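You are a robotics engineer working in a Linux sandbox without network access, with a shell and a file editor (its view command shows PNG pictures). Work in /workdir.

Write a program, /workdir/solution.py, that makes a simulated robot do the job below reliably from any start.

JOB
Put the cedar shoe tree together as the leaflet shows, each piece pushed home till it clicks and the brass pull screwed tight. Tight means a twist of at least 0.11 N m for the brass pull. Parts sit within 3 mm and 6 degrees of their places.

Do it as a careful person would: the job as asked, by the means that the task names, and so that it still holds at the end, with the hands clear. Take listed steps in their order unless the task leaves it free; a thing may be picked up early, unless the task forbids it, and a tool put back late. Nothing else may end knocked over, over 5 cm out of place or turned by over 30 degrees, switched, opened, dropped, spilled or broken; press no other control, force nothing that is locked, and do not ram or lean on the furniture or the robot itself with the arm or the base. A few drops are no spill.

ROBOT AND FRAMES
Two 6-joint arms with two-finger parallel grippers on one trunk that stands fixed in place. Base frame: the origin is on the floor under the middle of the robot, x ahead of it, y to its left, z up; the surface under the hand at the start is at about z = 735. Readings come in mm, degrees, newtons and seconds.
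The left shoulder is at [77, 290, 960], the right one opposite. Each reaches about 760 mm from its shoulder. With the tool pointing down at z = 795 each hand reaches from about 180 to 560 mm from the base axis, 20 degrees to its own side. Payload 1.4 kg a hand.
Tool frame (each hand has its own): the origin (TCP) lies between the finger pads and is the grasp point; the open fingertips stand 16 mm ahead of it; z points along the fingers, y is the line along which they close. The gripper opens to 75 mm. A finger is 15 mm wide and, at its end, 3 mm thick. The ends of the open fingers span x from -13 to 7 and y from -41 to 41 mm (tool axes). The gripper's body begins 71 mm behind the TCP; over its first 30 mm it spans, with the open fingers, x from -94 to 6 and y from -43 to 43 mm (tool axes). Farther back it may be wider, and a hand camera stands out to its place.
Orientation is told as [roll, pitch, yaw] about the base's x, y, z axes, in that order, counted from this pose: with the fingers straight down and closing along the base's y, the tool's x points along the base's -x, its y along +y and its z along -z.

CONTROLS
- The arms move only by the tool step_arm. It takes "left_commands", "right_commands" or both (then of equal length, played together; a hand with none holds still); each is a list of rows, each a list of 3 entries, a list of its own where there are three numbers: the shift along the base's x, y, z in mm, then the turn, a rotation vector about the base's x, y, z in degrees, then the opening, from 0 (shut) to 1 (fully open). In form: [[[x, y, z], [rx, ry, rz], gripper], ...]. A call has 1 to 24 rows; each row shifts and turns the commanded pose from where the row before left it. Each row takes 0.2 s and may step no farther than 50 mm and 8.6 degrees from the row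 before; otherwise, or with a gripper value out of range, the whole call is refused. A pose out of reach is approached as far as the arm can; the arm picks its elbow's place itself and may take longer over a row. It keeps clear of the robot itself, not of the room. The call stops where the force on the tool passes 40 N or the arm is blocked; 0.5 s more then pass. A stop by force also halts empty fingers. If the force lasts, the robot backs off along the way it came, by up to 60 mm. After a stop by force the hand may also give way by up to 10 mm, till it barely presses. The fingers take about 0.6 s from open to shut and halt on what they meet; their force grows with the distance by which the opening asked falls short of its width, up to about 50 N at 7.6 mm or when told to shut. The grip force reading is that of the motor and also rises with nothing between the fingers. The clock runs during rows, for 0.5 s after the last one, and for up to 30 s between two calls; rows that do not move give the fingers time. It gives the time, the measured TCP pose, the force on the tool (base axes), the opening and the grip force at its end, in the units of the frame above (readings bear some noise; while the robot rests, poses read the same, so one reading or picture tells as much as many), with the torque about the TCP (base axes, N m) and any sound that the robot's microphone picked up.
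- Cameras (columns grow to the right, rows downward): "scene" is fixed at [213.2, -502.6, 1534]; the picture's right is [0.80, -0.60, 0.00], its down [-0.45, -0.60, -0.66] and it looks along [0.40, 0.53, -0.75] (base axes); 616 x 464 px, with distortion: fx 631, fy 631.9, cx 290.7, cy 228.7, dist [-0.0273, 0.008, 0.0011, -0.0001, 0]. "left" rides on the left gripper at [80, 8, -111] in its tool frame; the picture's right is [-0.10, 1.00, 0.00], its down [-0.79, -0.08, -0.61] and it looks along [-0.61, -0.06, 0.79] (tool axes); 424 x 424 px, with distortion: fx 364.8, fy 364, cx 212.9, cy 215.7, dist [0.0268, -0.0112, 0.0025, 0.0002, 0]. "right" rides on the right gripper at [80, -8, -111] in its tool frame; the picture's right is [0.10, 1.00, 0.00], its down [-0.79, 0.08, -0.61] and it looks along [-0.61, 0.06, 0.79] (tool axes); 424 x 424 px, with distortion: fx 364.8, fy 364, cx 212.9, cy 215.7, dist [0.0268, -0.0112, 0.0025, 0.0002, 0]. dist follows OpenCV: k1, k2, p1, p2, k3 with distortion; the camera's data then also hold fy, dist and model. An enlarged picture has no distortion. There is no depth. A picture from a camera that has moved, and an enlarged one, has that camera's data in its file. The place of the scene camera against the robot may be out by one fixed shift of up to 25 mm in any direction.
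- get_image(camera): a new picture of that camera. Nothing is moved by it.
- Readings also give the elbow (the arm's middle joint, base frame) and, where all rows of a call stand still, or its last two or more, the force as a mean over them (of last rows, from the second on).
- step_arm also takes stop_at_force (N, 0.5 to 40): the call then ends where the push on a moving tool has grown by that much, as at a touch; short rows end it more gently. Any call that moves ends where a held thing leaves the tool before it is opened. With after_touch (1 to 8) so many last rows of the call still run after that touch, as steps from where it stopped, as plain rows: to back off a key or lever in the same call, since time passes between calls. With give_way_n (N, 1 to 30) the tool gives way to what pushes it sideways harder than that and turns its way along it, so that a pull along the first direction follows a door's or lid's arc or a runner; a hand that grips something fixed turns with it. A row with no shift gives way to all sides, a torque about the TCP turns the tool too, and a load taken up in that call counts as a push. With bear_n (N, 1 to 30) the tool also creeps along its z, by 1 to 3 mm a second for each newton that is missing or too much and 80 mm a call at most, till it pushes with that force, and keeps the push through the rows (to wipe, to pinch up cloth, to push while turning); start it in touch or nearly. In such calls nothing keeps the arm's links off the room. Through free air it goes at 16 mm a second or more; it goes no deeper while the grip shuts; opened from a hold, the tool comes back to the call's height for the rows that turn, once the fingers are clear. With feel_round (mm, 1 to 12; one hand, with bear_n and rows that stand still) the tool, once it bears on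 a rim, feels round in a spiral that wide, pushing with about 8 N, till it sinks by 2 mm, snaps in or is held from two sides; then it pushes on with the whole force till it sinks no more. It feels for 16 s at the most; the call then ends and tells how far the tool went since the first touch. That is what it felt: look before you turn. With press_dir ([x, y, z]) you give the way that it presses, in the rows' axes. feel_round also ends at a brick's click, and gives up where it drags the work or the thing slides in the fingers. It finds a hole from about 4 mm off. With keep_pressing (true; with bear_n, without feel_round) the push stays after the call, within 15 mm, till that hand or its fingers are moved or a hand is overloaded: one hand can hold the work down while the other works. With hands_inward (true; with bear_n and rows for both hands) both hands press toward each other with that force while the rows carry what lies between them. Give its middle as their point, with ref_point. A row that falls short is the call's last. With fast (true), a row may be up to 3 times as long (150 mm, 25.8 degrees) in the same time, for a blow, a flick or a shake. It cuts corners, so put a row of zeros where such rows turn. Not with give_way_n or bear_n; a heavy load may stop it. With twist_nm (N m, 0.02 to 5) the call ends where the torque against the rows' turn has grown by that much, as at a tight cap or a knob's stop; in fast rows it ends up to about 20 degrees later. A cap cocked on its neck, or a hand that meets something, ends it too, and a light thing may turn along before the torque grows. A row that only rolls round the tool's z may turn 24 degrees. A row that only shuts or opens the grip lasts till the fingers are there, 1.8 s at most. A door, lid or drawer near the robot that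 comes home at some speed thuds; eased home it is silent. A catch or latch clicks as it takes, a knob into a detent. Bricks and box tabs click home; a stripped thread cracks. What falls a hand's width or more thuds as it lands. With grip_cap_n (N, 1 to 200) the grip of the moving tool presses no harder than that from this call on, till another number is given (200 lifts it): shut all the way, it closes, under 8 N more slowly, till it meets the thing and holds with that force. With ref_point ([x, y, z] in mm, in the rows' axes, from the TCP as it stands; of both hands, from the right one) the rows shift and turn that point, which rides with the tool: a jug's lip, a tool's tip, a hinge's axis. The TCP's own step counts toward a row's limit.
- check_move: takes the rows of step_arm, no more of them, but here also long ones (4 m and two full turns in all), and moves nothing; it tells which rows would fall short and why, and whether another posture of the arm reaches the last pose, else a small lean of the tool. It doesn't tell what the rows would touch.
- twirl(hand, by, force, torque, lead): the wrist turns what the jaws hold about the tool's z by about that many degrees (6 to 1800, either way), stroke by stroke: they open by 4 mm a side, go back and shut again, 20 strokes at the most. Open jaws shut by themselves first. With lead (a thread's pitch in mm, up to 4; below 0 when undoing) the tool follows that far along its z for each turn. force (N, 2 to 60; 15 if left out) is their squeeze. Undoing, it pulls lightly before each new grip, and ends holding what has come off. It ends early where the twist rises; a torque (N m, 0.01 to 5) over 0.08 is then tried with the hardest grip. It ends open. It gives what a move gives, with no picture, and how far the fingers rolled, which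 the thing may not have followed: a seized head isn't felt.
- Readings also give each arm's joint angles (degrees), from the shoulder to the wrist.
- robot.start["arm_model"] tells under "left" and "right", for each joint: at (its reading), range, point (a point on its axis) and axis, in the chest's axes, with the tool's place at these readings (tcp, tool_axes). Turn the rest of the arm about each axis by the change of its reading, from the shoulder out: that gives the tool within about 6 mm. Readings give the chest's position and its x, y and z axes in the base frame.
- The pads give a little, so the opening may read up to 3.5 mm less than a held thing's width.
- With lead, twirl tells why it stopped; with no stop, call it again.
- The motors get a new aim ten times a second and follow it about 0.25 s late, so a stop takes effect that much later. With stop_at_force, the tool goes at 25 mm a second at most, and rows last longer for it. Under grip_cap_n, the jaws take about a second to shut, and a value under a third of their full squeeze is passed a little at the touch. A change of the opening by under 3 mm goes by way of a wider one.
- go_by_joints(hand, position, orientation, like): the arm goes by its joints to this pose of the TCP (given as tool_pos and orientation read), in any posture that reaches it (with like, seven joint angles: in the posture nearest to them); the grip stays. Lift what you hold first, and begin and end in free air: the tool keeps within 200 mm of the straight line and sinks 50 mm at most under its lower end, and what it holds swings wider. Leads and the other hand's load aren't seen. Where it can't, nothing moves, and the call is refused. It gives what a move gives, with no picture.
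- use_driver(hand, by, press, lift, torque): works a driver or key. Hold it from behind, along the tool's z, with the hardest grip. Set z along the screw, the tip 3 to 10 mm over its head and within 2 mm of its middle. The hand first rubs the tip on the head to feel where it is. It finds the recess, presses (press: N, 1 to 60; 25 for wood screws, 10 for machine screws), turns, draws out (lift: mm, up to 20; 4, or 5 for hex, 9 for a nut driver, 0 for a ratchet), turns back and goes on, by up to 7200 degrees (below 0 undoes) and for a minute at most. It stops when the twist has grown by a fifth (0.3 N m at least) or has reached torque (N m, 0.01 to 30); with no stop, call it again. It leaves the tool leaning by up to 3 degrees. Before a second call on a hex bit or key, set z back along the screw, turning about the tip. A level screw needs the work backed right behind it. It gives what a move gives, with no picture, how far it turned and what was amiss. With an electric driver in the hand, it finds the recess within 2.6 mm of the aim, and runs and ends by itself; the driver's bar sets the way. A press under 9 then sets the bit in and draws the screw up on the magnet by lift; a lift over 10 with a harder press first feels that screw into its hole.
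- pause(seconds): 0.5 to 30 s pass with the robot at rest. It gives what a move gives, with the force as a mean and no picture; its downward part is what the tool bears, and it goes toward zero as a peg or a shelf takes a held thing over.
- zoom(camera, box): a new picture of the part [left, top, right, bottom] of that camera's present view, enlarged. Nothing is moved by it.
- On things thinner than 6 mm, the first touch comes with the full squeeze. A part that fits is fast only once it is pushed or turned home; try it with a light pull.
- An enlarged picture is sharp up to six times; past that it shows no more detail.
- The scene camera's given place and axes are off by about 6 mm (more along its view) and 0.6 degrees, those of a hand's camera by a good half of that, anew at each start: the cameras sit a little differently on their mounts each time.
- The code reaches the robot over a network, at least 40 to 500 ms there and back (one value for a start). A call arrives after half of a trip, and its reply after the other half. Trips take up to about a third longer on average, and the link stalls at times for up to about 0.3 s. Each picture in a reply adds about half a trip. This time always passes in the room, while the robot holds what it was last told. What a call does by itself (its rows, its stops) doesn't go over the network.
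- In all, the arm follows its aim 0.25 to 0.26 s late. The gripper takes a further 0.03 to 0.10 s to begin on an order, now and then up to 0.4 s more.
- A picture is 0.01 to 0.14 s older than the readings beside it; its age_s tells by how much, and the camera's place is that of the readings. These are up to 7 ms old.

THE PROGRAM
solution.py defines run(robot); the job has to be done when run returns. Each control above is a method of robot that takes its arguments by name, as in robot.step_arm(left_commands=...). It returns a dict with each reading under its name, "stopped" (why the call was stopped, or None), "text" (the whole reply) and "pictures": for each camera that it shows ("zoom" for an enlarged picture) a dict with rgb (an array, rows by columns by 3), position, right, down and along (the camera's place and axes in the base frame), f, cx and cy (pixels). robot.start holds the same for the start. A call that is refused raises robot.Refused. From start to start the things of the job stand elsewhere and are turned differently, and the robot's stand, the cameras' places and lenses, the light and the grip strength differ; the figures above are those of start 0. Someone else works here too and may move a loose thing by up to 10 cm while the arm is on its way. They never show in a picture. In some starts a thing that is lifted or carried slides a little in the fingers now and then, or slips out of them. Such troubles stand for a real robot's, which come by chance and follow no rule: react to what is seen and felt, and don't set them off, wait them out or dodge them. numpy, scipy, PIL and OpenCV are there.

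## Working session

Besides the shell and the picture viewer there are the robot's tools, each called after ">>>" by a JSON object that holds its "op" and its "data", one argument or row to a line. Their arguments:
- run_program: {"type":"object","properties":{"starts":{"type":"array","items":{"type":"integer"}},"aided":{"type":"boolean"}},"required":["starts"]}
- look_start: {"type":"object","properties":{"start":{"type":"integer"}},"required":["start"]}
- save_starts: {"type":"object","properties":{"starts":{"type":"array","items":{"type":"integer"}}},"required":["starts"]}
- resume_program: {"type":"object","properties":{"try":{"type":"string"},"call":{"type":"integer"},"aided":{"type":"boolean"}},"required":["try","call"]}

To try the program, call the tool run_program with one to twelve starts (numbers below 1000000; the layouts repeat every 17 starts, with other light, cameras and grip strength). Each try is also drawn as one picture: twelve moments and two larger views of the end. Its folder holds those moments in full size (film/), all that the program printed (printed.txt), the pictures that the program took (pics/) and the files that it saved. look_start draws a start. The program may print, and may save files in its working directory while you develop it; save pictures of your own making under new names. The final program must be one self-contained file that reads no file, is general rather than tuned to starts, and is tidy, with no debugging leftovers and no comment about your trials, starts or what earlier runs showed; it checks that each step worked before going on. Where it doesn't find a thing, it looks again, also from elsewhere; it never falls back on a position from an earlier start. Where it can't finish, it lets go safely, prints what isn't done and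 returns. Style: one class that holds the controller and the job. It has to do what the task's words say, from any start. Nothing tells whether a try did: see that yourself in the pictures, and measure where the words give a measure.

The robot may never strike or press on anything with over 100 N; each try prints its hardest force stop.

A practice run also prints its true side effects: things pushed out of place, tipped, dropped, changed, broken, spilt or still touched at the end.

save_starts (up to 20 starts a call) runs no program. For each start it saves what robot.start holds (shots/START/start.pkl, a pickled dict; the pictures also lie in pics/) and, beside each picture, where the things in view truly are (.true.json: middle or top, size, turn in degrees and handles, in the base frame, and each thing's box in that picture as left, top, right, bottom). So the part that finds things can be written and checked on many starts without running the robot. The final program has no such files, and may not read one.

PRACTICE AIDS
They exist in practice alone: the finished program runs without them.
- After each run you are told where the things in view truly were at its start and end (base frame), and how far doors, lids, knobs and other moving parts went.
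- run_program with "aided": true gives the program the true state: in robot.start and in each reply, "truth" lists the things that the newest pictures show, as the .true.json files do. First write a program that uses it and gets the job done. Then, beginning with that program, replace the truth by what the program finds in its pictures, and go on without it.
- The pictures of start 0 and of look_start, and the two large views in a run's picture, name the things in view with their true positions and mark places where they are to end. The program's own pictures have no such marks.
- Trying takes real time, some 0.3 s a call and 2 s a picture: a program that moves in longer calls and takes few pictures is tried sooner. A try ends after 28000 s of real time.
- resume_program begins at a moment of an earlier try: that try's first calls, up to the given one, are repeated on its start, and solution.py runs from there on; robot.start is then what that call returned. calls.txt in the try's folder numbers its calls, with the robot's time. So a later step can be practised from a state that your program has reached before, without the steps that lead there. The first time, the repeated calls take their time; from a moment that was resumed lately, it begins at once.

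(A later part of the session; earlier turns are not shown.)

```bash
cd /workdir && cat src/00_head.py && cat src/02_helpers.py
```

```text
"""Puts the cedar shoe tree together: side wing, two tubes, heel block, brass pull.

The arms are soft and their readings are some degrees off, so every part is located by fitting
its outline in the hand cameras' pictures. One Kalman filter holds the parts' poses, the arms'
joint offsets and the cameras' mounts. Lengths are in mm, angles in degrees, forces in N.
"""
from contextlib import suppress
from functools import partial
from itertools import product
from types import SimpleNamespace as Record

import cv2
import numpy as np
from scipy.ndimage import gaussian_filter1d, map_coordinates
from scipy.spatial import ConvexHull, KDTree
from scipy.spatial.transform import Rotation

TABLE = 735.0
FULL_GAP = 75.0
DOWN = np.diag([-1.0, 1.0, -1.0, 1.0])
JOINTS = [0, 1, 3, 4, 5, 6]
STIFFNESS = np.array([80.0, 80.0, 80.0, 10.0, 10.0, 10.0])  # N m per radian
FRICTION = np.array([0.18, 0.35, 0.25, 0.2, 0.15, 0.2])  # lag of a moving joint
LEEWAY = np.array([[6, 6, 22, 8, 8, 9], [6, 6, 10, 8, 8, 9]]).T  # kept from the joints' limits

# A finger's sections in the tool frame: z, front x, back x, inner y, outer y.
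FINGER = np.array([[16, 3.5, -3.3, 0, 2.5], [15.3, 6.4, -5.3, 0, 2.7], [0, 6.5, -18.7, 0, 4],
                   [-12, 6.3, -29.6, 0.9, 7.7], [-20, 6.9, -34.8, 0.9, 10.5],
                   [-35, 6.8, -49.7, 1.7, 16.9], [-60, 7, -92, 1.5, 27]])
# The gripper's body and its camera: half the width, and the corners' x and z.
HAND = [(45, [(-64, -45), (-94, -62), (-94, -100), (-45, -160), (8, -160), (8, -45)]),
        (20, [(8, -100), (97, -98), (100, -120), (8, -160)])]
STRETCHED = 50  # with its elbow bent less than this, an arm swings easily
SHELF = (185.0, 915.0)  # front and top of the robot's own shelf
LEAFLET = (590.0, 0.35)  # foot and slope of the leaflet, for a hand that leans toward it
# How far beyond its outline a solid of each kind is taken to hide edges.
MARGINS = {"wood": 1.2, "brass": 1.2, "dark": 0.7, "hole": 2.5}

# Spots on the table to look at, and where a hand hovers to see what it is about to grip.
LOOKOUTS = [("right", (490, -180)), ("left", (460, 80)), ("right", (480, -400)),
            ("right", (590, -50)), ("right", (650, -290)), ("left", (570, 150)),
            ("right", (370, -80)), ("left", (360, 60)), ("right", (350, -300)),
            ("left", (450, 260)), ("left", (290, 260)), ("left", (270, 90)),
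            ("right", (270, -100))]
HOVER = (25, 0, -95)
NEAR = 480  # up to here the arms are steady enough to join parts
FARTHEST = 700.0  # beyond this there is only the leaflet, with its drawings of the parts
# Spots of the table that are checked for other things before a part is put down.
CELLS = np.array(list(product(range(220, 560, 8), range(-440, 441, 8), [TABLE])))

# Where the parts belong in the toe's frame, and how deep a tube sits in a block.
WING_SEAT = (0, -0.8, 0)
TUBE_SEATS = [(-35.5, 1, 14), (-35.5, 1, 36)]
HEEL_SEAT = (-68.5, -2.2, 0)
PULL_SEAT = (-90.5, -2.2, 50)
SOCKET = 20.0
# Aims tried one after another at a hole: across the camera's view, and along it.
SEARCH = [(0, 0), (0, 1.8), (0, -1.8), (1.8, 0), (-1.8, 0), (0, 3.6), (0, -3.6), (1.8, 2),
          (-1.8, 2), (1.8, -2), (-1.8, -2)]
TIGHT = 0.24  # N m as read: the 0.11 asked for, plus the joints' friction and noise

# The ways in which a part can lie, the usual one first.
TUBE_RESTS = [dict(yaws=range(-180, 0, 6), height=height) for height in (13.5, 0.0)]
WING_RESTS = [{}, dict(side=90, tilt=90), dict(side=-90, tilt=139, rock=19)]
HEEL_RESTS = [{}, dict(tilt=90), dict(side=90, tilt=94, rock=12), dict(side=-90, tilt=94, rock=-12)]
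PULL_RESTS = [dict(yaws=[0], tilt=tilt) for tilt in (0, 180)]
PULL_RESTS += [dict(yaws=range(0, 360, 20), tilt=tilt) for tilt in (74, 90)]

# How a part is gripped: fingertips' place in its frame (or in a base frame within that), the
# hand's yaws and leans (the first is best), its largest roll, turns that make no difference to the
# grip, how far back the fingers clear the part, their gap round it, its width, the squeeze.
Grip = partial(Record, base=np.eye(4), yaws=[0], leans=[0], roll=0, turns=[0], width=0)
TOE_GRIP = Grip(tip=(37, 11.5, 6), yaws=(180, 174, 186), leans=(22, 16, 10), roll=24, clearance=55,
                gap=75, width=51, force=40)
PAIR_GRIP = Grip(tip=(5, -5, 6), yaws=[180], leans=(20, 14, 26), roll=4, clearance=60, gap=75,
                 width=68, force=40)
WING_GRIP = Grip(tip=(36, -28.5, 5), yaws=(180, 174, 168, 162, 186, 192), leans=(20, 15, 10),
                 roll=20, clearance=55, gap=58, width=24, force=35)
TUBE_GRIP = Grip(tip=(-8, 0, -8), yaws=(0, 6, -6), leans=(20, 16), roll=24, turns=(0, 180),
                 clearance=40, gap=30, width=8, force=45)
HEEL_GRIP = Grip(tip=(-20, 0, 12), yaws=(0, 6, -6, 12, -12), leans=(16, 12, 8), roll=20,
                 clearance=60, gap=72, width=52, force=40)
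# The pull is gripped low, except where it stands beside its stud.
SCREW_GRIP, PERCH_GRIP = (
    Grip(tip=(0, 0, z), turns=(-30, -60, 0, -90), clearance=45, gap=46, width=24, force=35)
    for z in (8, 14))
# The parted fingertips, just above the toe's front, before they hold it down. For the long work
# of screwing they are set farther from its nose, since it creeps out from under them.
STEADY_GRIP, LASTING_GRIP = (
    Grip(tip=tip, yaws=(180, 170, 190), leans=(38, 34), clearance=50, gap=26, width=26)
    for tip in [(90, 0, 31), (78, 0, 35)])
# The way and the height of a fingertip that rolls the wing onto its foot: from its back or, from
# the second point on, from its flat face.
ROLLING = np.array([(0, 0, 30), (24, 0, 25), (37, 0, 24), (53, 0, 22), (64, 0, 17)])
# The hand's yaws and leans for laying a part elsewhere, and for tipping a toppled one up.
SHIFTING = [(0, (30, 35, 20, 10)), (180, (30, 20, 10))]
TIPPING = [(180, [42]), (0, [-32])]
TIPPED_BY = 74

# What a piece of work needs round a part: free areas (x from, x to, y from, y to) and hand poses
# within reach (arm, fingertips, yaw, lean).
WING_WORK = Record(areas=[(-25, 120, -74, 44)],
                   poses=[("right", (36, -52, 13), 180, 20), ("right", (42, -66, 5), 180, 20),
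                          ("right", (5, -5, 6), 180, 20), ("right", (37, 11.5, 6), 180, 22),
                          ("right", (65, -5, 87), 180, 20)])
REAR_WORK = Record(areas=[(-10, 120, -46, 42), (-195, 0, -20, 20), (-175, -60, -44, 40)],
                   poses=[("right", (90, 0, 23), 180, 38), ("right", (168, 0, 90), 180, 38),
                          ("right", (5, -5, 6), 180, 20), ("left", (-25, 1, 72), 0, 20),
                          ("left", (-135, 1, 75), 0, 20), ("left", (-43, 1, 6), 0, 20),
                          ("left", (-135, -2, 8), 0, 16), ("left", (-90, -2, 58), -20, 0),
                          ("left", (-90, -2, 90), 30, 0), ("left", (-90, -2, 58), 60, 0)])
# The part of the tube rest that lies under one tube.
BED = [[x, y, 4] for x in range(-44, 45, 11) for y in (-17, 0, 17)]

# Corners of the wooden parts. Toe and wing share a frame: x runs from the rear face to the tip.
# The heel's x points out of its drilled face. All stand on z = 0.

Trouble = RuntimeError


def among(thing, things):
    return any(thing is other for other in things)


def frame(shift=(0, 0, 0), turn=(0, 0, 0)):
    """A pose from a position and a rotation vector."""
    pose = np.eye(4)
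    pose[:3, :3] = cv2.Rodrigues(np.radians(np.asarray(turn, float)))[0]
    pose[:3, 3] = shift
    return pose


def inverse(pose):
    return np.linalg.inv(pose)


def rotvec(matrix):
    return Rotation.from_matrix(matrix[:3, :3]).as_rotvec(degrees=True)


def twist(start, end):
    """Shift and turn from one pose to another, in the first one's axes."""
    step = inverse(start) @ end
    return np.r_[step[:3, 3], rotvec(step)]


def stride(start, end):
    """Shift and turn from one pose to another, in the base's axes."""
    return np.r_[end[:3, 3] - start[:3, 3], rotvec(end[:3, :3] @ start[:3, :3].T)]


def apart(first, second):
    return np.linalg.norm(first[:3, 3] - second[:3, 3])


def nudged(pose, step):
    return pose @ frame(step[:3], step[3:])


def shifted(pose, shift):
    return frame(shift) @ pose


def between(start, end, share):
    step = stride(start, end) * share
    pose = frame(turn=step[3:]) @ start
    pose[:3, 3] = start[:3, 3] + step[:3]
    return pose


def apply(pose, points):
    return np.asarray(points, float) @ pose[:3, :3].T + pose[:3, 3]


def heading(pose):
    return np.degrees(np.arctan2(pose[1, 0], pose[0, 0]))


def on_table(x, y, yaw):
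    return frame((x, y, TABLE), (0, 0, yaw))


def paced(start, goals, speed):
    """Poses a row apart on straight lines through the goals, slower at both ends."""
    poses = [start]
    for goal in goals:
        first, step = poses[-1], stride(poses[-1], goal)
        length = max(np.linalg.norm(step[:3]), 6 * np.linalg.norm(step[3:]))
        if length > 0.01:
            shares = np.linspace(0, 1, 2 + int(length / speed))[1:]
            poses += [between(first, goal, share) for share in shares]
    if len(poses) == 1:
        return poses
    while np.linalg.norm(stride(*poses[-2:])) > 10:
        poses.insert(-1, between(*poses[-2:], 0.55))
    if np.linalg.norm(stride(*poses[:2])) > 20:
        poses.insert(1, between(*poses[:2], 0.35))
    return poses[1:]


def room(site, areas, points):
    """How far each point stays from these areas round a site."""
    x, y, _ = apply(inverse(site), points).T
    return np.min([np.max([x0 - x, x - x1, y0 - y, y - y1], 0) for x0, x1, y0, y1 in areas], 0)


def hand_pose(tip, yaw, lean=0.0, roll=0.0):
    """The tool with its fingertips at tip, its body toward yaw, leaning to its camera's side."""
    return (frame(tip, (0, 0, yaw)) @ frame(turn=(roll, 0, 0)) @ frame(turn=(0, -lean, 0))
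            @ DOWN @ frame((0, 0, -16)))


def piece(points, material, axis=(0, 0, 1)):
    """A convex solid with its corners, its bounding planes and, if it is round, its axis."""
    hull = ConvexHull(points)
    planes = np.unique(hull.equations.round(4), axis=0)
    return Record(points=np.asarray(points, float)[hull.vertices], planes=planes,
                  material=material, axis=np.array(axis, float))


def carved(corners):
    return piece([[float(v) for v in c.split(",")] for c in corners.split()], "wood")


def turned(profile, pose=np.eye(4), material="brass"):
    """A round piece from (z, radius) pairs."""
    angles = np.radians(np.arange(0, 360, 15))
    rings = [np.c_[r * np.cos(angles), r * np.sin(angles), z + 0 * angles] for z, r in profile]
    return piece(apply(pose, np.vstack(rings)), material, pose[:3, 2])


def placed(part, pose):
    return piece(apply(pose, part.points), part.material, pose[:3, :3] @ part.axis)


def filled(part):
    """Points on and in a piece."""
    grid = np.array(list(product(*np.linspace(part.points.min(0), part.points.max(0), 6).T)))
    inside = (grid @ part.planes[:, :3].T + part.planes[:, 3]).max(1) < 0.1
    return np.vstack([part.points[::2], grid[inside]])


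def lowest(pieces, pose):
    return min(apply(pose, part.points)[:, 2].min() for part in pieces)


def resting(pieces, yaws=range(0, 360, 12), side=0, tilt=0, rock=0, height=0.0):
    """A way to lie: tilted toward one side, rolled on along that side, so high over the table.
    The yaws are those at which it looks different."""
    pose = frame(turn=tilt * frame(turn=(0, 0, side))[:3, 1]) @ frame(turn=(0, 0, -rock))
    pose[2, 3] = height - lowest(pieces, pose)
    return Record(pose=pose, yaws=yaws, side=side, tilt=tilt)


def rest_of(thing, pose):
    """The thing's way to lie that is nearest to this pose."""
    return min(thing.rests, key=lambda rest: np.linalg.norm(
        (pose[2] - rest.pose[2] - (0, 0, 0, TABLE)) * (30, 30, 30, 1)))


def settled(thing, pose):
    """Where a thing comes to lie that is let go at this pose."""
    rest = rest_of(thing, pose)
    yaw = heading(pose @ inverse(rest.pose)) if len(rest.yaws) > 1 else 0.0
    return on_table(*pose[:2, 3], yaw) @ rest.pose


def aloft(pose):
    """Whether a thing that nothing holds is up on the heel block."""
    return pose[2, 3] > TABLE + 40


def toppled(thing):
    return thing is not None and not thing.holder and thing.pose[2, 2] < 0.9


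def relay_grip(thing, rest, yaw, leans):
    """A grip round the middle of a thing that lies this way; the leans count from the vertical."""
    points, floor = thing.pieces[0].points, 1 + 6.5 * abs(np.sin(np.radians(leans[0])))
    yaw, leans = rest.side + yaw, np.add(leans, rest.tilt * np.cos(np.radians(yaw)))
    pose = hand_pose((points.min(0) + points.max(0)) / 2, yaw, leans[0])
    tip, width = apply(pose, (3, 0, 27)), np.ptp(points @ pose[:3, 1])
    tip += rest.pose[2, :3] * max(0.0, floor - apply(rest.pose, tip)[2])
    turns = (20, 0, 40, 60, 80, -20, -40, -60, -80) if len(rest.yaws) == 1 else [0]
    return Grip(tip=tip, yaws=[yaw], leans=leans, turns=turns, clearance=width / 2 + 33,
                gap=min(width + 22, FULL_GAP), width=width, force=35)


def rolling_grip(rest):
    """A fingertip just above the upper edge of a toppled wing, with the other one behind it and
    higher up; and the shifts, in the wing's frame, that roll the wing onto its foot."""
    flat = rest.side > 0
    edge = apply(rest.pose, (37, -40.7 if flat else -16, 0))
    ground = inverse(rest.pose) @ frame(edge * [1, 1, 0], (0, 0, -rest.side))
    base = ground @ frame((-2, 0, edge[2] + 7), (0, 24, 0)) @ frame((-9.5, 0, 0))
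    track = ROLLING[int(flat):] - (ROLLING[int(flat), 0], 0, edge[2] + 7.5)
    return Grip(base=base, tip=(0, 0, 0), leans=(10, 20, 0, 30), clearance=50, gap=14, width=14,
                turns=(90, -90, 75, 105, -75, -105)), track @ ground[:3, :3].T


def finger_room(pose, points, grip):
    """How far each finger opens at this tool pose. Where one of these points leaves a finger
    little room, the other opens wider, so that the thing is pushed clear as they shut."""
    x, y, z = apply(inverse(pose), points).T
    beside = (x > -35) & (x < 15) & (z > -30) & (z < 22)
    free = [np.abs(y[beside & side]).min(initial=FULL_GAP) - 6 for side in (y > 0, y <= 0)]
    free = np.maximum(free, grip.width / 2 + 4)
    narrow = min(*free, grip.gap / 2)
    return np.minimum(free, min(grip.gap - narrow, narrow + 14))


def gripper_pieces(gap):
    """Both fingertips first, then the rest of the fingers and the body."""
    levels = [np.array([[x, y + gap / 2, z] for x in (front, back) for y in (inner, outer)])
              for z, front, back, inner, outer in FINGER]
    spans = [levels[:3]] + [levels[i:i + 2] for i in range(2, len(levels) - 1)]
    fingers = [piece(np.vstack(span) * [1, side, 1], "dark") for span in spans for side in (1, -1)]
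    body = [[x, y, z] for x in (-94, 8) for y in (-80, 80) for z in (-100, -58)]
    return fingers + [piece(body, "dark")]


def forward(arm, q):
    """Tool pose and Jacobian (per degree) at these joint angles."""
    pose, axes, points = np.eye(4), [], []
    for axis, point, angle in zip(arm.axes, arm.points, q - arm.zero):
        axes.append(pose[:3, :3] @ axis)
        points.append(apply(pose, point))
        joint = frame(turn=axis * angle)
        joint[:3, 3] = point - joint[:3, :3] @ point
        pose = pose @ joint
    pose = pose @ arm.zero_pose
    axes = np.array(axes)
    return pose, np.vstack([np.radians(np.cross(axes, pose[:3, 3] - points)).T, axes.T])


def joints_for(arm, goal, q, margin=0.0):
    """Joint angles near q that come nearest to this tool pose, and by how much they miss it."""
    weight = np.array([1, 1, 1, 4, 4, 4.0])
    low, high = (arm.limits + margin * np.array([1, -1])).T
    q = np.clip(q, low, high)
    for _ in range(40):
        pose, jacobian = forward(arm, q)
        miss = stride(pose, goal) * weight
        jacobian, damping = jacobian * weight[:, None], 0.03 + 0.005 * np.linalg.norm(miss)
        for _ in range(3):
            step = np.linalg.solve(jacobian.T @ jacobian + damping * np.eye(6), jacobian.T @ miss)
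            barred = ((q <= low) & (step < 0)) | ((q >= high) & (step > 0))
            if not barred.any():
                break
            jacobian[:, barred] = 0
        if np.abs(step).max() < 0.001:
            break
        q = np.clip(q + step * min(1.0, 20 / np.abs(step).max()), low, high)
    return q, np.linalg.norm(miss)


def attainable(arm, pose, q):
    """The nearest pose that the arm reaches from these joint angles, short of its limits."""
    return forward(arm, joints_for(arm, pose, q, LEEWAY - 3.0)[0])[0]


def camera_pose(picture):
    axes = np.transpose([picture["right"], picture["down"], picture["along"]])
    return frame(picture["position"], rotvec(axes))


def project(view, points):
    return points[:, :2] / np.maximum(points[:, 2:], 1.0) * view.focal + view.centre


def sample(image, pixels):
    return map_coordinates(image, [pixels[..., 1], pixels[..., 0]], order=1, mode="nearest")


def shows(mask, pixels):
    column, row = np.moveaxis(pixels.round().astype(int), -1, 0)
    return mask[row.clip(0, mask.shape[0] - 1), column.clip(0, mask.shape[1] - 1)]


def colour_maps(view, rgb, table):
    """Per material: a signal that falls across its edge, where it is, and where it is not."""
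    red, green, blue = (rgb * table[1] / table).transpose(2, 0, 1)
    r, g, b = ((cv2.GaussianBlur(rgb, (0, 0), 0.8) + 6) / table).transpose(2, 0, 1)
    ruddy, yellow = np.log(r / g), np.log(g / b)
    view.signal = {"wood": red - green, "brass": green - 0.27 * red - 0.9 * blue,
                   "dark": -0.5 * red, "hole": -0.5 * red}
    view.patch = {"wood": (ruddy > 0.22) & (yellow < 0.55), "brass": yellow > 0.48}
    view.inside = {"wood": view.patch["wood"], "dark": (r < 0.55) & (ruddy < 0.2), "hole": r < 0.35,
                   "brass": (yellow > 0.6) | ((b < 0.55) & (yellow > 2 * ruddy))}
    view.outside = {"wood": (ruddy < 0.12) & (yellow < 0.25), "dark": r > 0.55,
                    "brass": (yellow < 0.42) | (ruddy > 0.3), "hole": (ruddy > 0.22) & (r > 0.2)}
    view.murky = ((g < 0.36) & (ruddy < 0.15) & (yellow < 0.25)) | (r < 0.17)
    view.bare = (g > 0.36) & (np.abs(ruddy) < 0.12) & (np.abs(yellow) < 0.25)


def bare_beside(view, tube):
    """The share of bare table in what shows on both sides of a tube (camera frame)."""
    beside = apply(tube, list(product(range(-30, 31, 6), (-10, 10), [0])))
    return shows(view.bare, project(view, beside)).mean()


def outline(view, part, pose, spacing):
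    """Points along a convex piece's outline (camera frame), with outward picture normals."""
    corners = apply(pose, part.points)
    corners = corners[corners[:, 2] > 12]
    if len(corners) < 4:
        return np.zeros((0, 3)), np.zeros((0, 2))
    pixels = project(view, corners)
    ring = cv2.convexHull(pixels.astype(np.float32), returnPoints=False)[:, 0]
    after = np.roll(ring, -1)
    sides = pixels[after] - pixels[ring]
    lengths = np.linalg.norm(sides, axis=1) + 1e-9
    ends = np.r_[0, np.cumsum(lengths)]
    along = np.arange(spacing / 2, ends[-1], spacing)
    side = np.searchsorted(ends, along) - 1
    share = ((along - ends[side]) / lengths[side])[:, None]
    first, second = corners[ring[side]], corners[after[side]]
    near, far = (1 - share) / first[:, 2:], share / second[:, 2:]
    normals = sides[side][:, ::-1] * [1, -1] / lengths[side, None]
    return (first * near + second * far) / (near + far), normals


def covered(points, material, solids):
    """Which outline points lie behind a solid, or before brass, a hole or their own material."""
    hidden = np.zeros(len(points), bool)
    for kind, planes in solids:
        slope = points @ planes[:, :3].T
        cut = -planes[:, 3] / np.where(np.abs(slope) < 1e-9, 1e-9, slope)
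        enter = np.where(slope < 0, cut, 0).max(1)
        leave = np.where(slope > 0, cut, np.inf).min(1)
        hidden |= (enter < leave) & ((enter < 1) | (kind in (material, "brass", "hole")))
    return hidden


def solid(part, pose, margin):
    planes = part.planes @ inverse(pose)
    planes[:, 3] -= margin
    return part.material, planes


def glancing_rim(part, rays, outward):
    """Width of the rim in which polished brass mirrors its background and so seems to end."""
    slant = 1 - (rays @ part.axis) ** 2 / (rays ** 2).sum(1) + 1e-6
    sideways = np.clip(1 - (outward @ part.axis) ** 2 / slant, 0, 1)
    return 0.11 * (part.material == "brass") * sideways / np.maximum(slant, 0.15)


def find_edges(view, pixels, normals, material, reach):
    """Distance along each normal to the material's edge, and whether there is one."""
    steps = np.arange(-reach - 3, reach + 3.01, 0.5)
    track = pixels[:, None] + normals[:, None] * steps[None, :, None]
    fall = -gaussian_filter1d(sample(view.signal[material], track), 1.6, axis=1, order=1)
    sharp = fall - gaussian_filter1d(fall, 6.0, axis=1) > 0.3
    inside, outside = shows(view.inside[material], track), shows(view.outside[material], track)
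    fitting = (inside[:, :-12] | inside[:, 2:-10]) & (outside[:, 12:] | outside[:, 10:-2])
    score = (fall * sharp)[:, 6:-6] * fitting * np.exp(-0.5 * (steps[6:-6] / reach) ** 2)
    best, index = score.argmax(1) + 6, np.arange(len(pixels))
    before, peak, after = fall[index, best - 1], fall[index, best], fall[index, best + 1]
    fine = np.clip(0.5 * (before - after) / np.minimum(before - 2 * peak + after, -1e-9), -1, 1)
    return steps[best] + 0.5 * fine, score.max(1) > 0.5
```

```bash
cd /workdir && cat src/03_core.py
```

```text
class ShoeTreeJob:
    """The controller (sensing, seeing, moving) and the steps of the job."""

    def __init__(self, robot):
        self.robot = robot
        self.left, self.right = self.arms = [self.make_arm("left", 0), self.make_arm("right", 12)]
        along_x = frame(turn=(0, 90, 0))
        tube = [turned([(-53.5, 2.8), (-51.3, 4.5), (51.3, 4.5), (53.5, 2.8)], along_x)]
        pull = [turned([(12, 7.7), (16, 12.3), (24.3, 12.3), (27.3, 8.5), (28.7, 3)]),
                turned([(0, 7.7), (12, 7.7)])]
        stud = turned([(50, 3), (60.5, 3), (62, 1.8)], frame((-22, 0, 0)))
        self.hand = [piece([[x, y, z] for x, z in corners for y in (-half, half)], "dark")
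                     for half, corners in HAND]
        self.things = []
        self.toe = self.make_thing("toe block", [carved(TOE_CORNERS)], TOE_GRIP)
        self.toe.holes = [turned([(-0.2, 4.8), (0, 4.8)], frame((0, y, z + 0.6)) @ along_x, "hole")
                          for _, y, z in TUBE_SEATS]
        self.wing = self.make_thing("side wing", [carved(WING_CORNERS)], WING_GRIP, WING_RESTS)
        self.heel = self.make_thing("heel block", [carved(HEEL_CORNERS), stud], HEEL_GRIP,
                                    HEEL_RESTS)
        self.tubes = [self.make_thing(name, tube, TUBE_GRIP, TUBE_RESTS, spin=3)
                      for name in ("first tube", "second tube")]
        self.pull = self.make_thing("brass pull", pull, SCREW_GRIP, PULL_RESTS, spin=5)
        self.beds, self.surveyed, self.bare = {}, *np.zeros((2, len(CELLS)), bool)
        arm_spread = [1.5, 2, 2, 2.5, 2.5, 2.5, 4, 3, 5, 0.3, 0.3, 0.3]
        self.cov = np.diag(np.r_[arm_spread, arm_spread, np.zeros(6 * len(self.things))] ** 2)
        self.clicks = self.fitted = 0
        self.wing_aim = 0.8
        self.sense(robot.start)
        for arm in self.arms:
            arm.command, arm.opening = arm.read, min(1.0, arm.gap / FULL_GAP)
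            arm.camera = inverse(arm.read) @ camera_pose(robot.start["pictures"][arm.name])

    def make_arm(self, name, slot):
        start = self.robot.start
        model = start["arm_model"][name]
        chest = np.eye(4)
        chest[:3, :3], chest[:3, 3] = np.transpose(start["chest axes"]), start["chest position"]
        axes = np.array(model["axis"])[JOINTS] @ chest[:3, :3].T
        tool = Rotation.from_matrix(chest[:3, :3] @ np.transpose(model["tool_axes"]))
        return Record(name=name, slot=slot, zero=np.array(model["at"])[JOINTS],
                      limits=np.array(model["range"])[JOINTS],
                      axes=axes / np.linalg.norm(axes, axis=1)[:, None],
                      points=apply(chest, np.array(model["point"])[JOINTS]),
                      zero_pose=frame(apply(chest, model["tcp"]), tool.as_rotvec(degrees=True)),
                      offsets=np.zeros(6), mount=np.zeros(6), sag=np.zeros(6), way=np.zeros(6),
                      q=None, table_colour=None, calibrated=False, astray=False)

    def make_thing(self, name, pieces, grip, rests=({},), spin=None):
        """spin: the one of its six coordinates that its outline does not show."""
        thing = Record(name=name, pieces=pieces, grip=grip, spin=spin, holes=[], pose=None,
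                       origin=None, last=None, holder=None, width=None, seen=None, lenience=0.0,
                       rests=[resting(pieces, **rest) for rest in rests],
                       slot=24 + 6 * len(self.things), middle=pieces[0].points.mean(0))
        self.things.append(thing)
        return thing

    # ---- What is known: readings and the filter

    def sense(self, reply):
        """Takes in a reply's readings."""
        for arm in self.arms:
            turn = Rotation.from_euler("xyz", reply[arm.name + "_orientation"], degrees=True)
            pose = frame(reply[arm.name + "_tool_pos"], turn.as_rotvec(degrees=True)) @ DOWN
            self.note_pose(arm, pose, np.array(reply[arm.name + "_joint angles"])[JOINTS])
            arm.gap, arm.twist = reply[arm.name + "_finger_gap"], reply[arm.name + "_ft_torque"][2]
        self.clicks += "snap" in reply["text"] or "click" in reply["text"]
        return reply

    def note_pose(self, arm, pose, angles):
        """Notes a tool's pose as read. The joint offsets grow less sure as the arm moves."""
        q = joints_for(arm, pose, angles, -5.0)[0]
        if arm.q is not None:
            moved, index = np.abs(q - arm.q), arm.slot + np.arange(6)
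            self.cov[index, index] += (0.002 * moved + 0.0008 * moved.mean()
                                       + 0.01 * np.minimum(moved, 1.0))
        arm.read, arm.q = pose, q

    def tool(self, arm, change=None):
        """The true pose of an arm's tool."""
        extra = 0 if change is None else change[arm.slot:arm.slot + 6]
        return forward(arm, arm.q + arm.offsets + extra)[0]

    def where(self, thing, change=None):
        """The true pose of a thing in the base frame."""
        pose = thing.pose if change is None else nudged(thing.pose, change[thing.slot:][:6])
        return self.tool(thing.holder, change) @ pose if thing.holder else pose

    def camera(self, view, change=None):
        arm = view.arm
        mount = arm.mount + (0 if change is None else change[arm.slot + 6:arm.slot + 12])
        return self.tool(arm, change) @ shifted(arm.camera, mount[:3]) @ frame(turn=mount[3:])

    def seen_from(self, view, thing, change=None):
        """A thing's pose in the camera's frame; None stands for the camera's own gripper."""
        pose = self.where(thing, change) if thing else self.tool(view.arm, change)
        return inverse(self.camera(view, change)) @ pose

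    def sensitivity(self, view, thing, change):
        """How that pose changes with the filter's state."""
        slots = set(range(view.arm.slot, view.arm.slot + 12))
        if thing:
            slots |= set(range(thing.slot, thing.slot + 6))
            if thing.holder:
                slots |= set(range(thing.holder.slot, thing.holder.slot + 6))
        pose, jacobian = self.seen_from(view, thing, change), np.zeros((6, len(change)))
        for slot in slots:
            probe = change.copy()
            probe[slot] += 0.01
            jacobian[:, slot] = twist(pose, self.seen_from(view, thing, probe)) / 0.01
        return pose, jacobian

    def absorb(self, view, thing, fit):
        """Updates the filter with a fitted outline."""
        change = np.zeros(len(self.cov))
        for _ in range(3):
            pose, jacobian = self.sensitivity(view, thing, change)
            spread = jacobian @ self.cov @ jacobian.T + 0.12 ** 2 * np.eye(6)
            gain = self.cov @ jacobian.T @ np.linalg.inv(np.eye(6) + fit.weight @ spread)
            change = gain @ (fit.pull - fit.weight @ (twist(fit.pose, pose) - jacobian @ change))
        self.cov -= gain @ fit.weight @ jacobian @ self.cov
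        self.cov = (self.cov + self.cov.T) / 2
        for arm in self.arms:
            arm.offsets = arm.offsets + change[arm.slot:arm.slot + 6]
            arm.mount = arm.mount + change[arm.slot + 6:arm.slot + 12]
        for other in self.things:
            if other.pose is not None:
                other.pose = nudged(other.pose, change[other.slot:other.slot + 6])

    def doubt(self, thing, shift, turn, afresh=False):
        """Allows that a thing has moved: along the table, or between the fingers."""
        block = slice(thing.slot, thing.slot + 6)
        if afresh:
            self.cov[block, :] = self.cov[:, block] = 0
        if thing.holder:
            to_thing = np.kron(np.eye(2), thing.pose[:3, :3].T)
            to_thing[:3, 3:] = np.radians(np.cross(thing.pose[:3, :3].T, thing.pose[:3, 3])) * -1
            spread = to_thing * [shift, shift / 3, shift, turn / 2, turn, turn / 2]
        else:
            rise = min(shift, 3.0) * (aloft(thing.pose) or toppled(thing))
            rock = min(turn, 5.0) * toppled(thing)
            spread = np.kron(np.eye(2), thing.pose[:3, :3].T)
            spread *= [shift, shift, rise, rock, rock, turn]
        if thing.spin:
            spread[thing.spin] = 0
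        self.cov[block, block] += spread @ spread.T

    def lay(self, thing, pose, shift=3.0, turn=3.0):
        """Notes that a thing lies on the table at about this pose."""
        thing.holder, thing.pose = None, settled(thing, pose)
        self.doubt(thing, shift, turn, afresh=True)

    def forget(self, thing):
        """Notes that a thing has to be found anew, and where it was last."""
        if thing.pose is not None:
            thing.last = apply(self.where(thing), thing.middle)[:2]
        thing.holder = thing.pose = None

    # ---- Seeing

    def picture(self, arm):
        """A hand camera's view, taken once the arm has stopped swinging."""
        for _ in range(6):
            before, picture = arm.read, self.robot.get_image(camera=arm.name)["pictures"][arm.name]
            self.note_pose(arm, camera_pose(picture) @ inverse(arm.camera), arm.q)
            if np.linalg.norm(stride(before, arm.read)) < 2.2:
                break
        rgb = picture["rgb"].astype(np.float32)
        view = Record(arm=arm, size=np.array(rgb.shape[1::-1]),
                      focal=np.array([picture["f"], picture.get("fy", picture["f"])]),
                      centre=np.array([picture["cx"], picture["cy"]]))
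        lens = np.c_[np.r_[np.diag(view.focal), [[0, 0]]], np.r_[view.centre, 1]]
        grid = cv2.initUndistortRectifyMap(lens, np.array(picture.get("dist", np.zeros(5))), None,
                                           lens, rgb.shape[1::-1], cv2.CV_32FC1)
        rgb = cv2.remap(rgb, *grid, cv2.INTER_CUBIC, borderMode=cv2.BORDER_REPLICATE).clip(0)
        if arm.table_colour is None:
            arm.table_colour = np.median(rgb[20:170, 60:-60].reshape(-1, 3), axis=0) + 6
        colour_maps(view, rgb, arm.table_colour)
        view.grippers = {hand.name: gripper_pieces(hand.gap) for hand in self.arms}
        return view

    def solids(self, view, apart_from=None):
        """All known things and both grippers, as (piece, pose in the camera's frame)."""
        back, found = inverse(self.camera(view)), []
        for thing in self.things:
            if thing is not apart_from and thing.pose is not None:
                found += [(part, back @ self.where(thing)) for part in thing.pieces + thing.holes]
        for hand in self.arms:
            if hand is not apart_from:
                pose = back @ self.tool(hand)
                found += [(part, pose) for part in view.grippers[hand.name]]
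        return found

    def measure(self, view, pieces, pose, reach, others):
        """Edge offsets (mm) along the visible outline, and how a change of pose moves them."""
        rows, whole = [], 0
        for part in pieces:
            scale = max(apply(pose, part.points)[:, 2].mean(), 60) / view.focal[0]
            points, normals = outline(view, part, pose, max(2.0, 1.2 / scale))
            pixels = project(view, points)
            seam = 2.0 * (part.material == "wood")
            siblings = [solid(other, pose, 0.3 + seam * (other.material == "wood"))
                        for other in pieces if other is not part]
            keep = ~covered(points, part.material, siblings)
            whole += keep.sum()
            keep &= ((pixels > 5) & (pixels < view.size - 6)).all(1)
            keep[keep] = ~covered(points[keep], part.material, others)
            if not keep.any():
                continue
            points, normals, pixels = points[keep], normals[keep], pixels[keep]
            offsets, found = find_edges(view, pixels, normals, part.material,
                                        np.ceil(max(1.5, reach / scale)))
            refuted = (shows(view.outside[part.material] & ~view.murky, pixels - 2.5 * normals)
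                       | shows(view.inside[part.material] & ~view.murky, pixels + 2.5 * normals))
            scales = points[:, 2] / view.focal[0]
            outward = np.c_[normals, -(normals * points[:, :2]).sum(1) / points[:, 2]]
            outward = outward @ pose[:3, :3]
            lever = np.radians(np.cross(apply(inverse(pose), points), outward))
            sector = np.floor(np.arctan2(normals[:, 1], normals[:, 0]) * 4 / np.pi)
            rim = glancing_rim(part, points @ pose[:3, :3], outward)
            table = np.c_[outward, lever, scales, rim, offsets * scales + rim, found, sector]
            rows.append(table[found | refuted])
        rows = np.vstack(rows) if rows else np.zeros((0, 11))
        return rows[:, :8], rows[:, 8], rows[:, 9] > 0, rows[:, 10], whole

    def fit(self, view, thing, pieces, start, spread, reach):
        """Fits an outline from a guessed pose; quality is the share of it that lies on edges."""
        others = [solid(part, pose, MARGINS[part.material])
                  for part, pose in self.solids(view, thing or view.arm)]
        # Beside the pose, two biases are fitted: of all edges, and of the brass's mirroring rim.
        prior = np.diag(1 / np.r_[np.ones(6), 0.3, 0.05 if thing and thing.holder else 1.0] ** 2)
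        prior[:6, :6] = np.linalg.inv(spread + 0.12 ** 2 * np.eye(6))
        state, reaches = np.zeros(8), [reach]
        while reaches[-1] > 0.8:
            reaches.append(reaches[-1] * 0.75)
        for reach in reaches + reaches[-1:] * 2:
            pose = nudged(start, state[:6])
            slopes, offsets, found, sectors, whole = self.measure(view, pieces, pose, reach, others)
            if found.sum() < 8:
                return Record(quality=0.0, shown=len(found) / max(whole, 1), count=len(found))
            pixel, error = slopes[:, 6], offsets - slopes[:, 6:] @ state[6:]
            noise = np.hypot(np.hypot(0.25, 0.5 * pixel), 0.4 * reach)
            weights = found / noise ** 2 / (1 + (2 * error / noise) ** 2)
            normal = slopes.T @ (slopes * weights[:, None])
            state += np.linalg.solve(normal + prior, slopes.T @ (weights * error) - prior @ state)
        pull = slopes.T @ (weights * offsets)
        lump = normal[:6, 6:] @ np.linalg.inv(normal[6:, 6:] + prior[6:, 6:])
        close = found & (np.abs(error) < np.maximum(0.45, 0.8 * pixel) + 0.7 * slopes[:, 7])
        _, sector, crowd = np.unique(sectors, return_inverse=True, return_counts=True)
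        quality = np.average(close, weights=1 / np.maximum(crowd[sector], 4))
        strain = state @ prior @ state
        if among(thing, self.tubes) and not thing.holder:
            # Its outline hardly tells a tube on the rest from one on the table; the ground does.
            raised = np.sign(thing.pose[2, 3] - TABLE - 10)
            quality -= 2 * max(0.0, raised * (bare_beside(view, pose) - 0.55))
        return Record(pose=pose, weight=normal[:6, :6] - lump @ normal[6:, :6],
                      pull=pull[:6] - lump @ pull[6:], shown=len(found) / whole, count=len(found),
                      quality=quality - 0.01 * max(0.0, strain - 20), strain=strain)

    def expect(self, view, thing):
        """Where a thing should show in the camera's frame, and the covariance of that."""
        pose, jacobian = self.sensitivity(view, thing, np.zeros(len(self.cov)))
        return pose, jacobian @ self.cov @ jacobian.T

    def track(self, view, thing, pieces, needed=True):
        """Looks for pieces where they are expected. True: seen; False: gone; None: unclear."""
        before, best = self.cov, None
        for shift, turn, penalty in [(0.15, 0.15, 0.0), (4.0, 6.0, 0.06)][:1 + needed]:
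            self.cov = before.copy()
            if thing:
                self.doubt(thing, shift, turn)
            pose, spread = self.expect(view, thing)
            sigma = np.sqrt(np.abs(np.diag(spread)))
            reach = np.clip(2 * (sigma[:3].max() + 0.8 * sigma[3:].max()), 2.0, 10.0)
            fit = self.fit(view, thing, pieces, pose, spread, reach)
            fit.cov, fit.quality = self.cov, fit.quality - penalty
            fit.hidden = fit.count < (40 if not needed else 10 if fit.shown > 0.2 else 20)
            if not best or (fit.quality > best.quality and not fit.hidden):
                best = fit
            if best.hidden or best.quality > 0.92:
                break
        bar = 0.88 - thing.lenience if toppled(thing) else 0.6 if needed else 0.8
        if best.hidden or best.quality < bar:
            self.cov = before
            return None if best.hidden or best.quality > 0.5 else False
        self.cov = best.cov
        self.absorb(view, thing, best)
        return True

    def guesses(self, view, thing):
        """Poses on the table at which a thing's shape covers patches of its colour, best first."""
        material, camera = thing.pieces[0].material, self.camera(view)
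        mask = cv2.morphologyEx(view.patch[material].astype(np.uint8), cv2.MORPH_CLOSE,
                                np.ones((3, 3)))
        evidence = 2 * mask.astype(np.float32) - 1
        for part, pose in self.solids(view, thing):
            corners = apply(pose, part.points)
            if (corners[:, 2] > 12).all():
                hull = cv2.convexHull(project(view, corners).astype(np.int32))
                cv2.fillConvexPoly(evidence, hull, 0)
            elif part.material == "dark":
                evidence[view.murky] = 0

        def under(pixel, lying):
            """The thing, lying this way, where its outline shows round this pixel."""
            aim, centre = pixel, apply(lying, thing.middle)
            for _ in range(3):
                ray = camera[:3, :3] @ np.r_[(aim - view.centre) / view.focal, 1]
                spot = camera[:3, 3] + ray * (camera[2, 3] - centre[2]) / max(-ray[2], 0.1)
                pose = shifted(lying, spot - centre)
                corners = apply(inverse(camera) @ pose, thing.pieces[0].points)
                aim = aim + np.clip(pixel - project(view, corners).mean(0), -50, 50)
            return pose

        ways = [on_table(0, 0, yaw) @ rest.pose for rest in thing.rests for yaw in rest.yaws
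                if not rest.tilt or thing.last is not None]
        pad, found = 150, []
        padded = cv2.copyMakeBorder(evidence, pad, pad, pad, pad, cv2.BORDER_CONSTANT, value=0)
        _, _, boxes, middles = cv2.connectedComponentsWithStats((evidence > 0).astype(np.uint8))
        for (x, y, width, height, area), middle in zip(boxes[1:], middles[1:]):
            for lying in ways if area > 60 else []:
                pose = inverse(camera) @ under(middle, lying)
                shapes = [project(view, apply(pose, part.points)) - middle
                          for part in thing.pieces[:2] if part.material == material]
                half = int(np.abs(np.vstack(shapes)).max()) + 5
                if half > pad or pose[2, 3] > 2.1 * (camera[2, 3] - TABLE):
                    continue
                stamp = np.zeros((2 * half + 1, 2 * half + 1), np.float32)
                for shape in shapes:
                    hull = cv2.convexHull((8 * (shape + half)).astype(np.int32))
                    cv2.fillConvexPoly(stamp, hull, 1, shift=3)
                if area < 0.25 * stamp.sum():
                    continue
                rim = cv2.dilate(stamp, np.ones((7, 7))) - stamp
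                window = padded[y + pad - half:y + height + pad + half,
                                x + pad - half:x + width + pad + half]
                scores = cv2.matchTemplate(window, stamp / stamp.sum() - rim / rim.sum(),
                                           cv2.TM_CCORR)
                _, score, _, peak = cv2.minMaxLoc(scores)
                found.append((score, under(np.add(peak, (x, y)), lying)))
        found.sort(key=lambda guess: -guess[0])
        chosen = []
        for score, pose in found:
            gaps = [twist(pose @ frame(thing.middle), other @ frame(thing.middle))
                    for other in chosen]
            new = all(np.linalg.norm(gap[:3]) > 12 or np.linalg.norm(gap[3:]) > 21 for gap in gaps)
            if score > 0.8 and new and pose[0, 3] < FARTHEST and len(chosen) < 10:
                chosen.append(pose)
        if thing is self.pull and self.toe.pose is not None and not among(self.heel, self.things):
            around = [frame(turn=(0, 0, yaw))[:3, 0] * 10 for yaw in range(0, 360, 60)]
            chosen += [shifted(self.over_stud(0, 0), shift) for shift in [(0, 0, 3)] + around]
        return chosen

    def slips(self, thing):
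        """Poses to which a held thing may have slid or swung round in the fingers."""
        down = -self.tool(thing.holder)[2, :3] * [1, 0, 1]
        return [frame(down * drop, (0, swing, 0)) @ thing.pose
                for drop in (0, 10, -10, 20) for swing in (0, -15, 15, -30, 30)]

    def detect(self, view, thing):
        """Looks for a thing anywhere in this picture: on the table, or between the fingers."""
        known, before, fits = thing.pose, self.cov.copy(), []
        for pose in self.slips(thing) if thing.holder else self.guesses(view, thing):
            thing.pose = pose
            self.doubt(thing, 6.0, 8.0, afresh=True)
            fit = self.fit(view, thing, thing.pieces, *self.expect(view, thing), 5.0)
            enough = fit.count > 25 if thing.holder else fit.shown > 0.6 - 0.2 * aloft(pose)
            if enough and fit.quality > 0.75 - thing.lenience / 3:
                unusual = not thing.holder and rest_of(thing, pose) is not thing.rests[0]
                fit.guess, fit.score = pose, 100 * fit.quality - fit.strain - 8 * unusual
                fits.append(fit)
        thing.pose, self.cov = known, before
        if not fits:
            return False
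        fits.sort(key=lambda fit: -fit.score)
        best = fits[0]
        if known is not None:
            pose, spread = self.expect(view, thing)
            for fit in [fit for fit in fits if fit.quality > best.quality - 0.1]:
                gap = twist(pose, fit.pose)
                blend = np.eye(6) + (spread + np.eye(6)) @ fit.weight
                alike = thing.holder or abs(fit.guess[2, 3] - known[2, 3]) < 5
                if alike and gap @ fit.weight @ np.linalg.solve(blend, gap) < 25:
                    self.absorb(view, thing, fit)
                    return True
        if thing is self.pull and not thing.holder:
            # Any small brass thing looks somewhat like the pull.
            near = thing.last is not None and np.linalg.norm(best.guess[:2, 3] - thing.last) < 150
            hidden = best.shown < 0.9 - 1.5 * near * thing.lenience and not aloft(best.guess)
            distant = best.guess[2, 2] < 0.9 and best.pose[2, 3] > 520
            if hidden or distant or best.quality < 0.88 - near * thing.lenience:
                return False
        thing.pose = best.guess
        self.doubt(thing, 8.0 if thing.holder else 50.0, 15.0, afresh=True)
        self.absorb(view, thing, best)
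        return True
```

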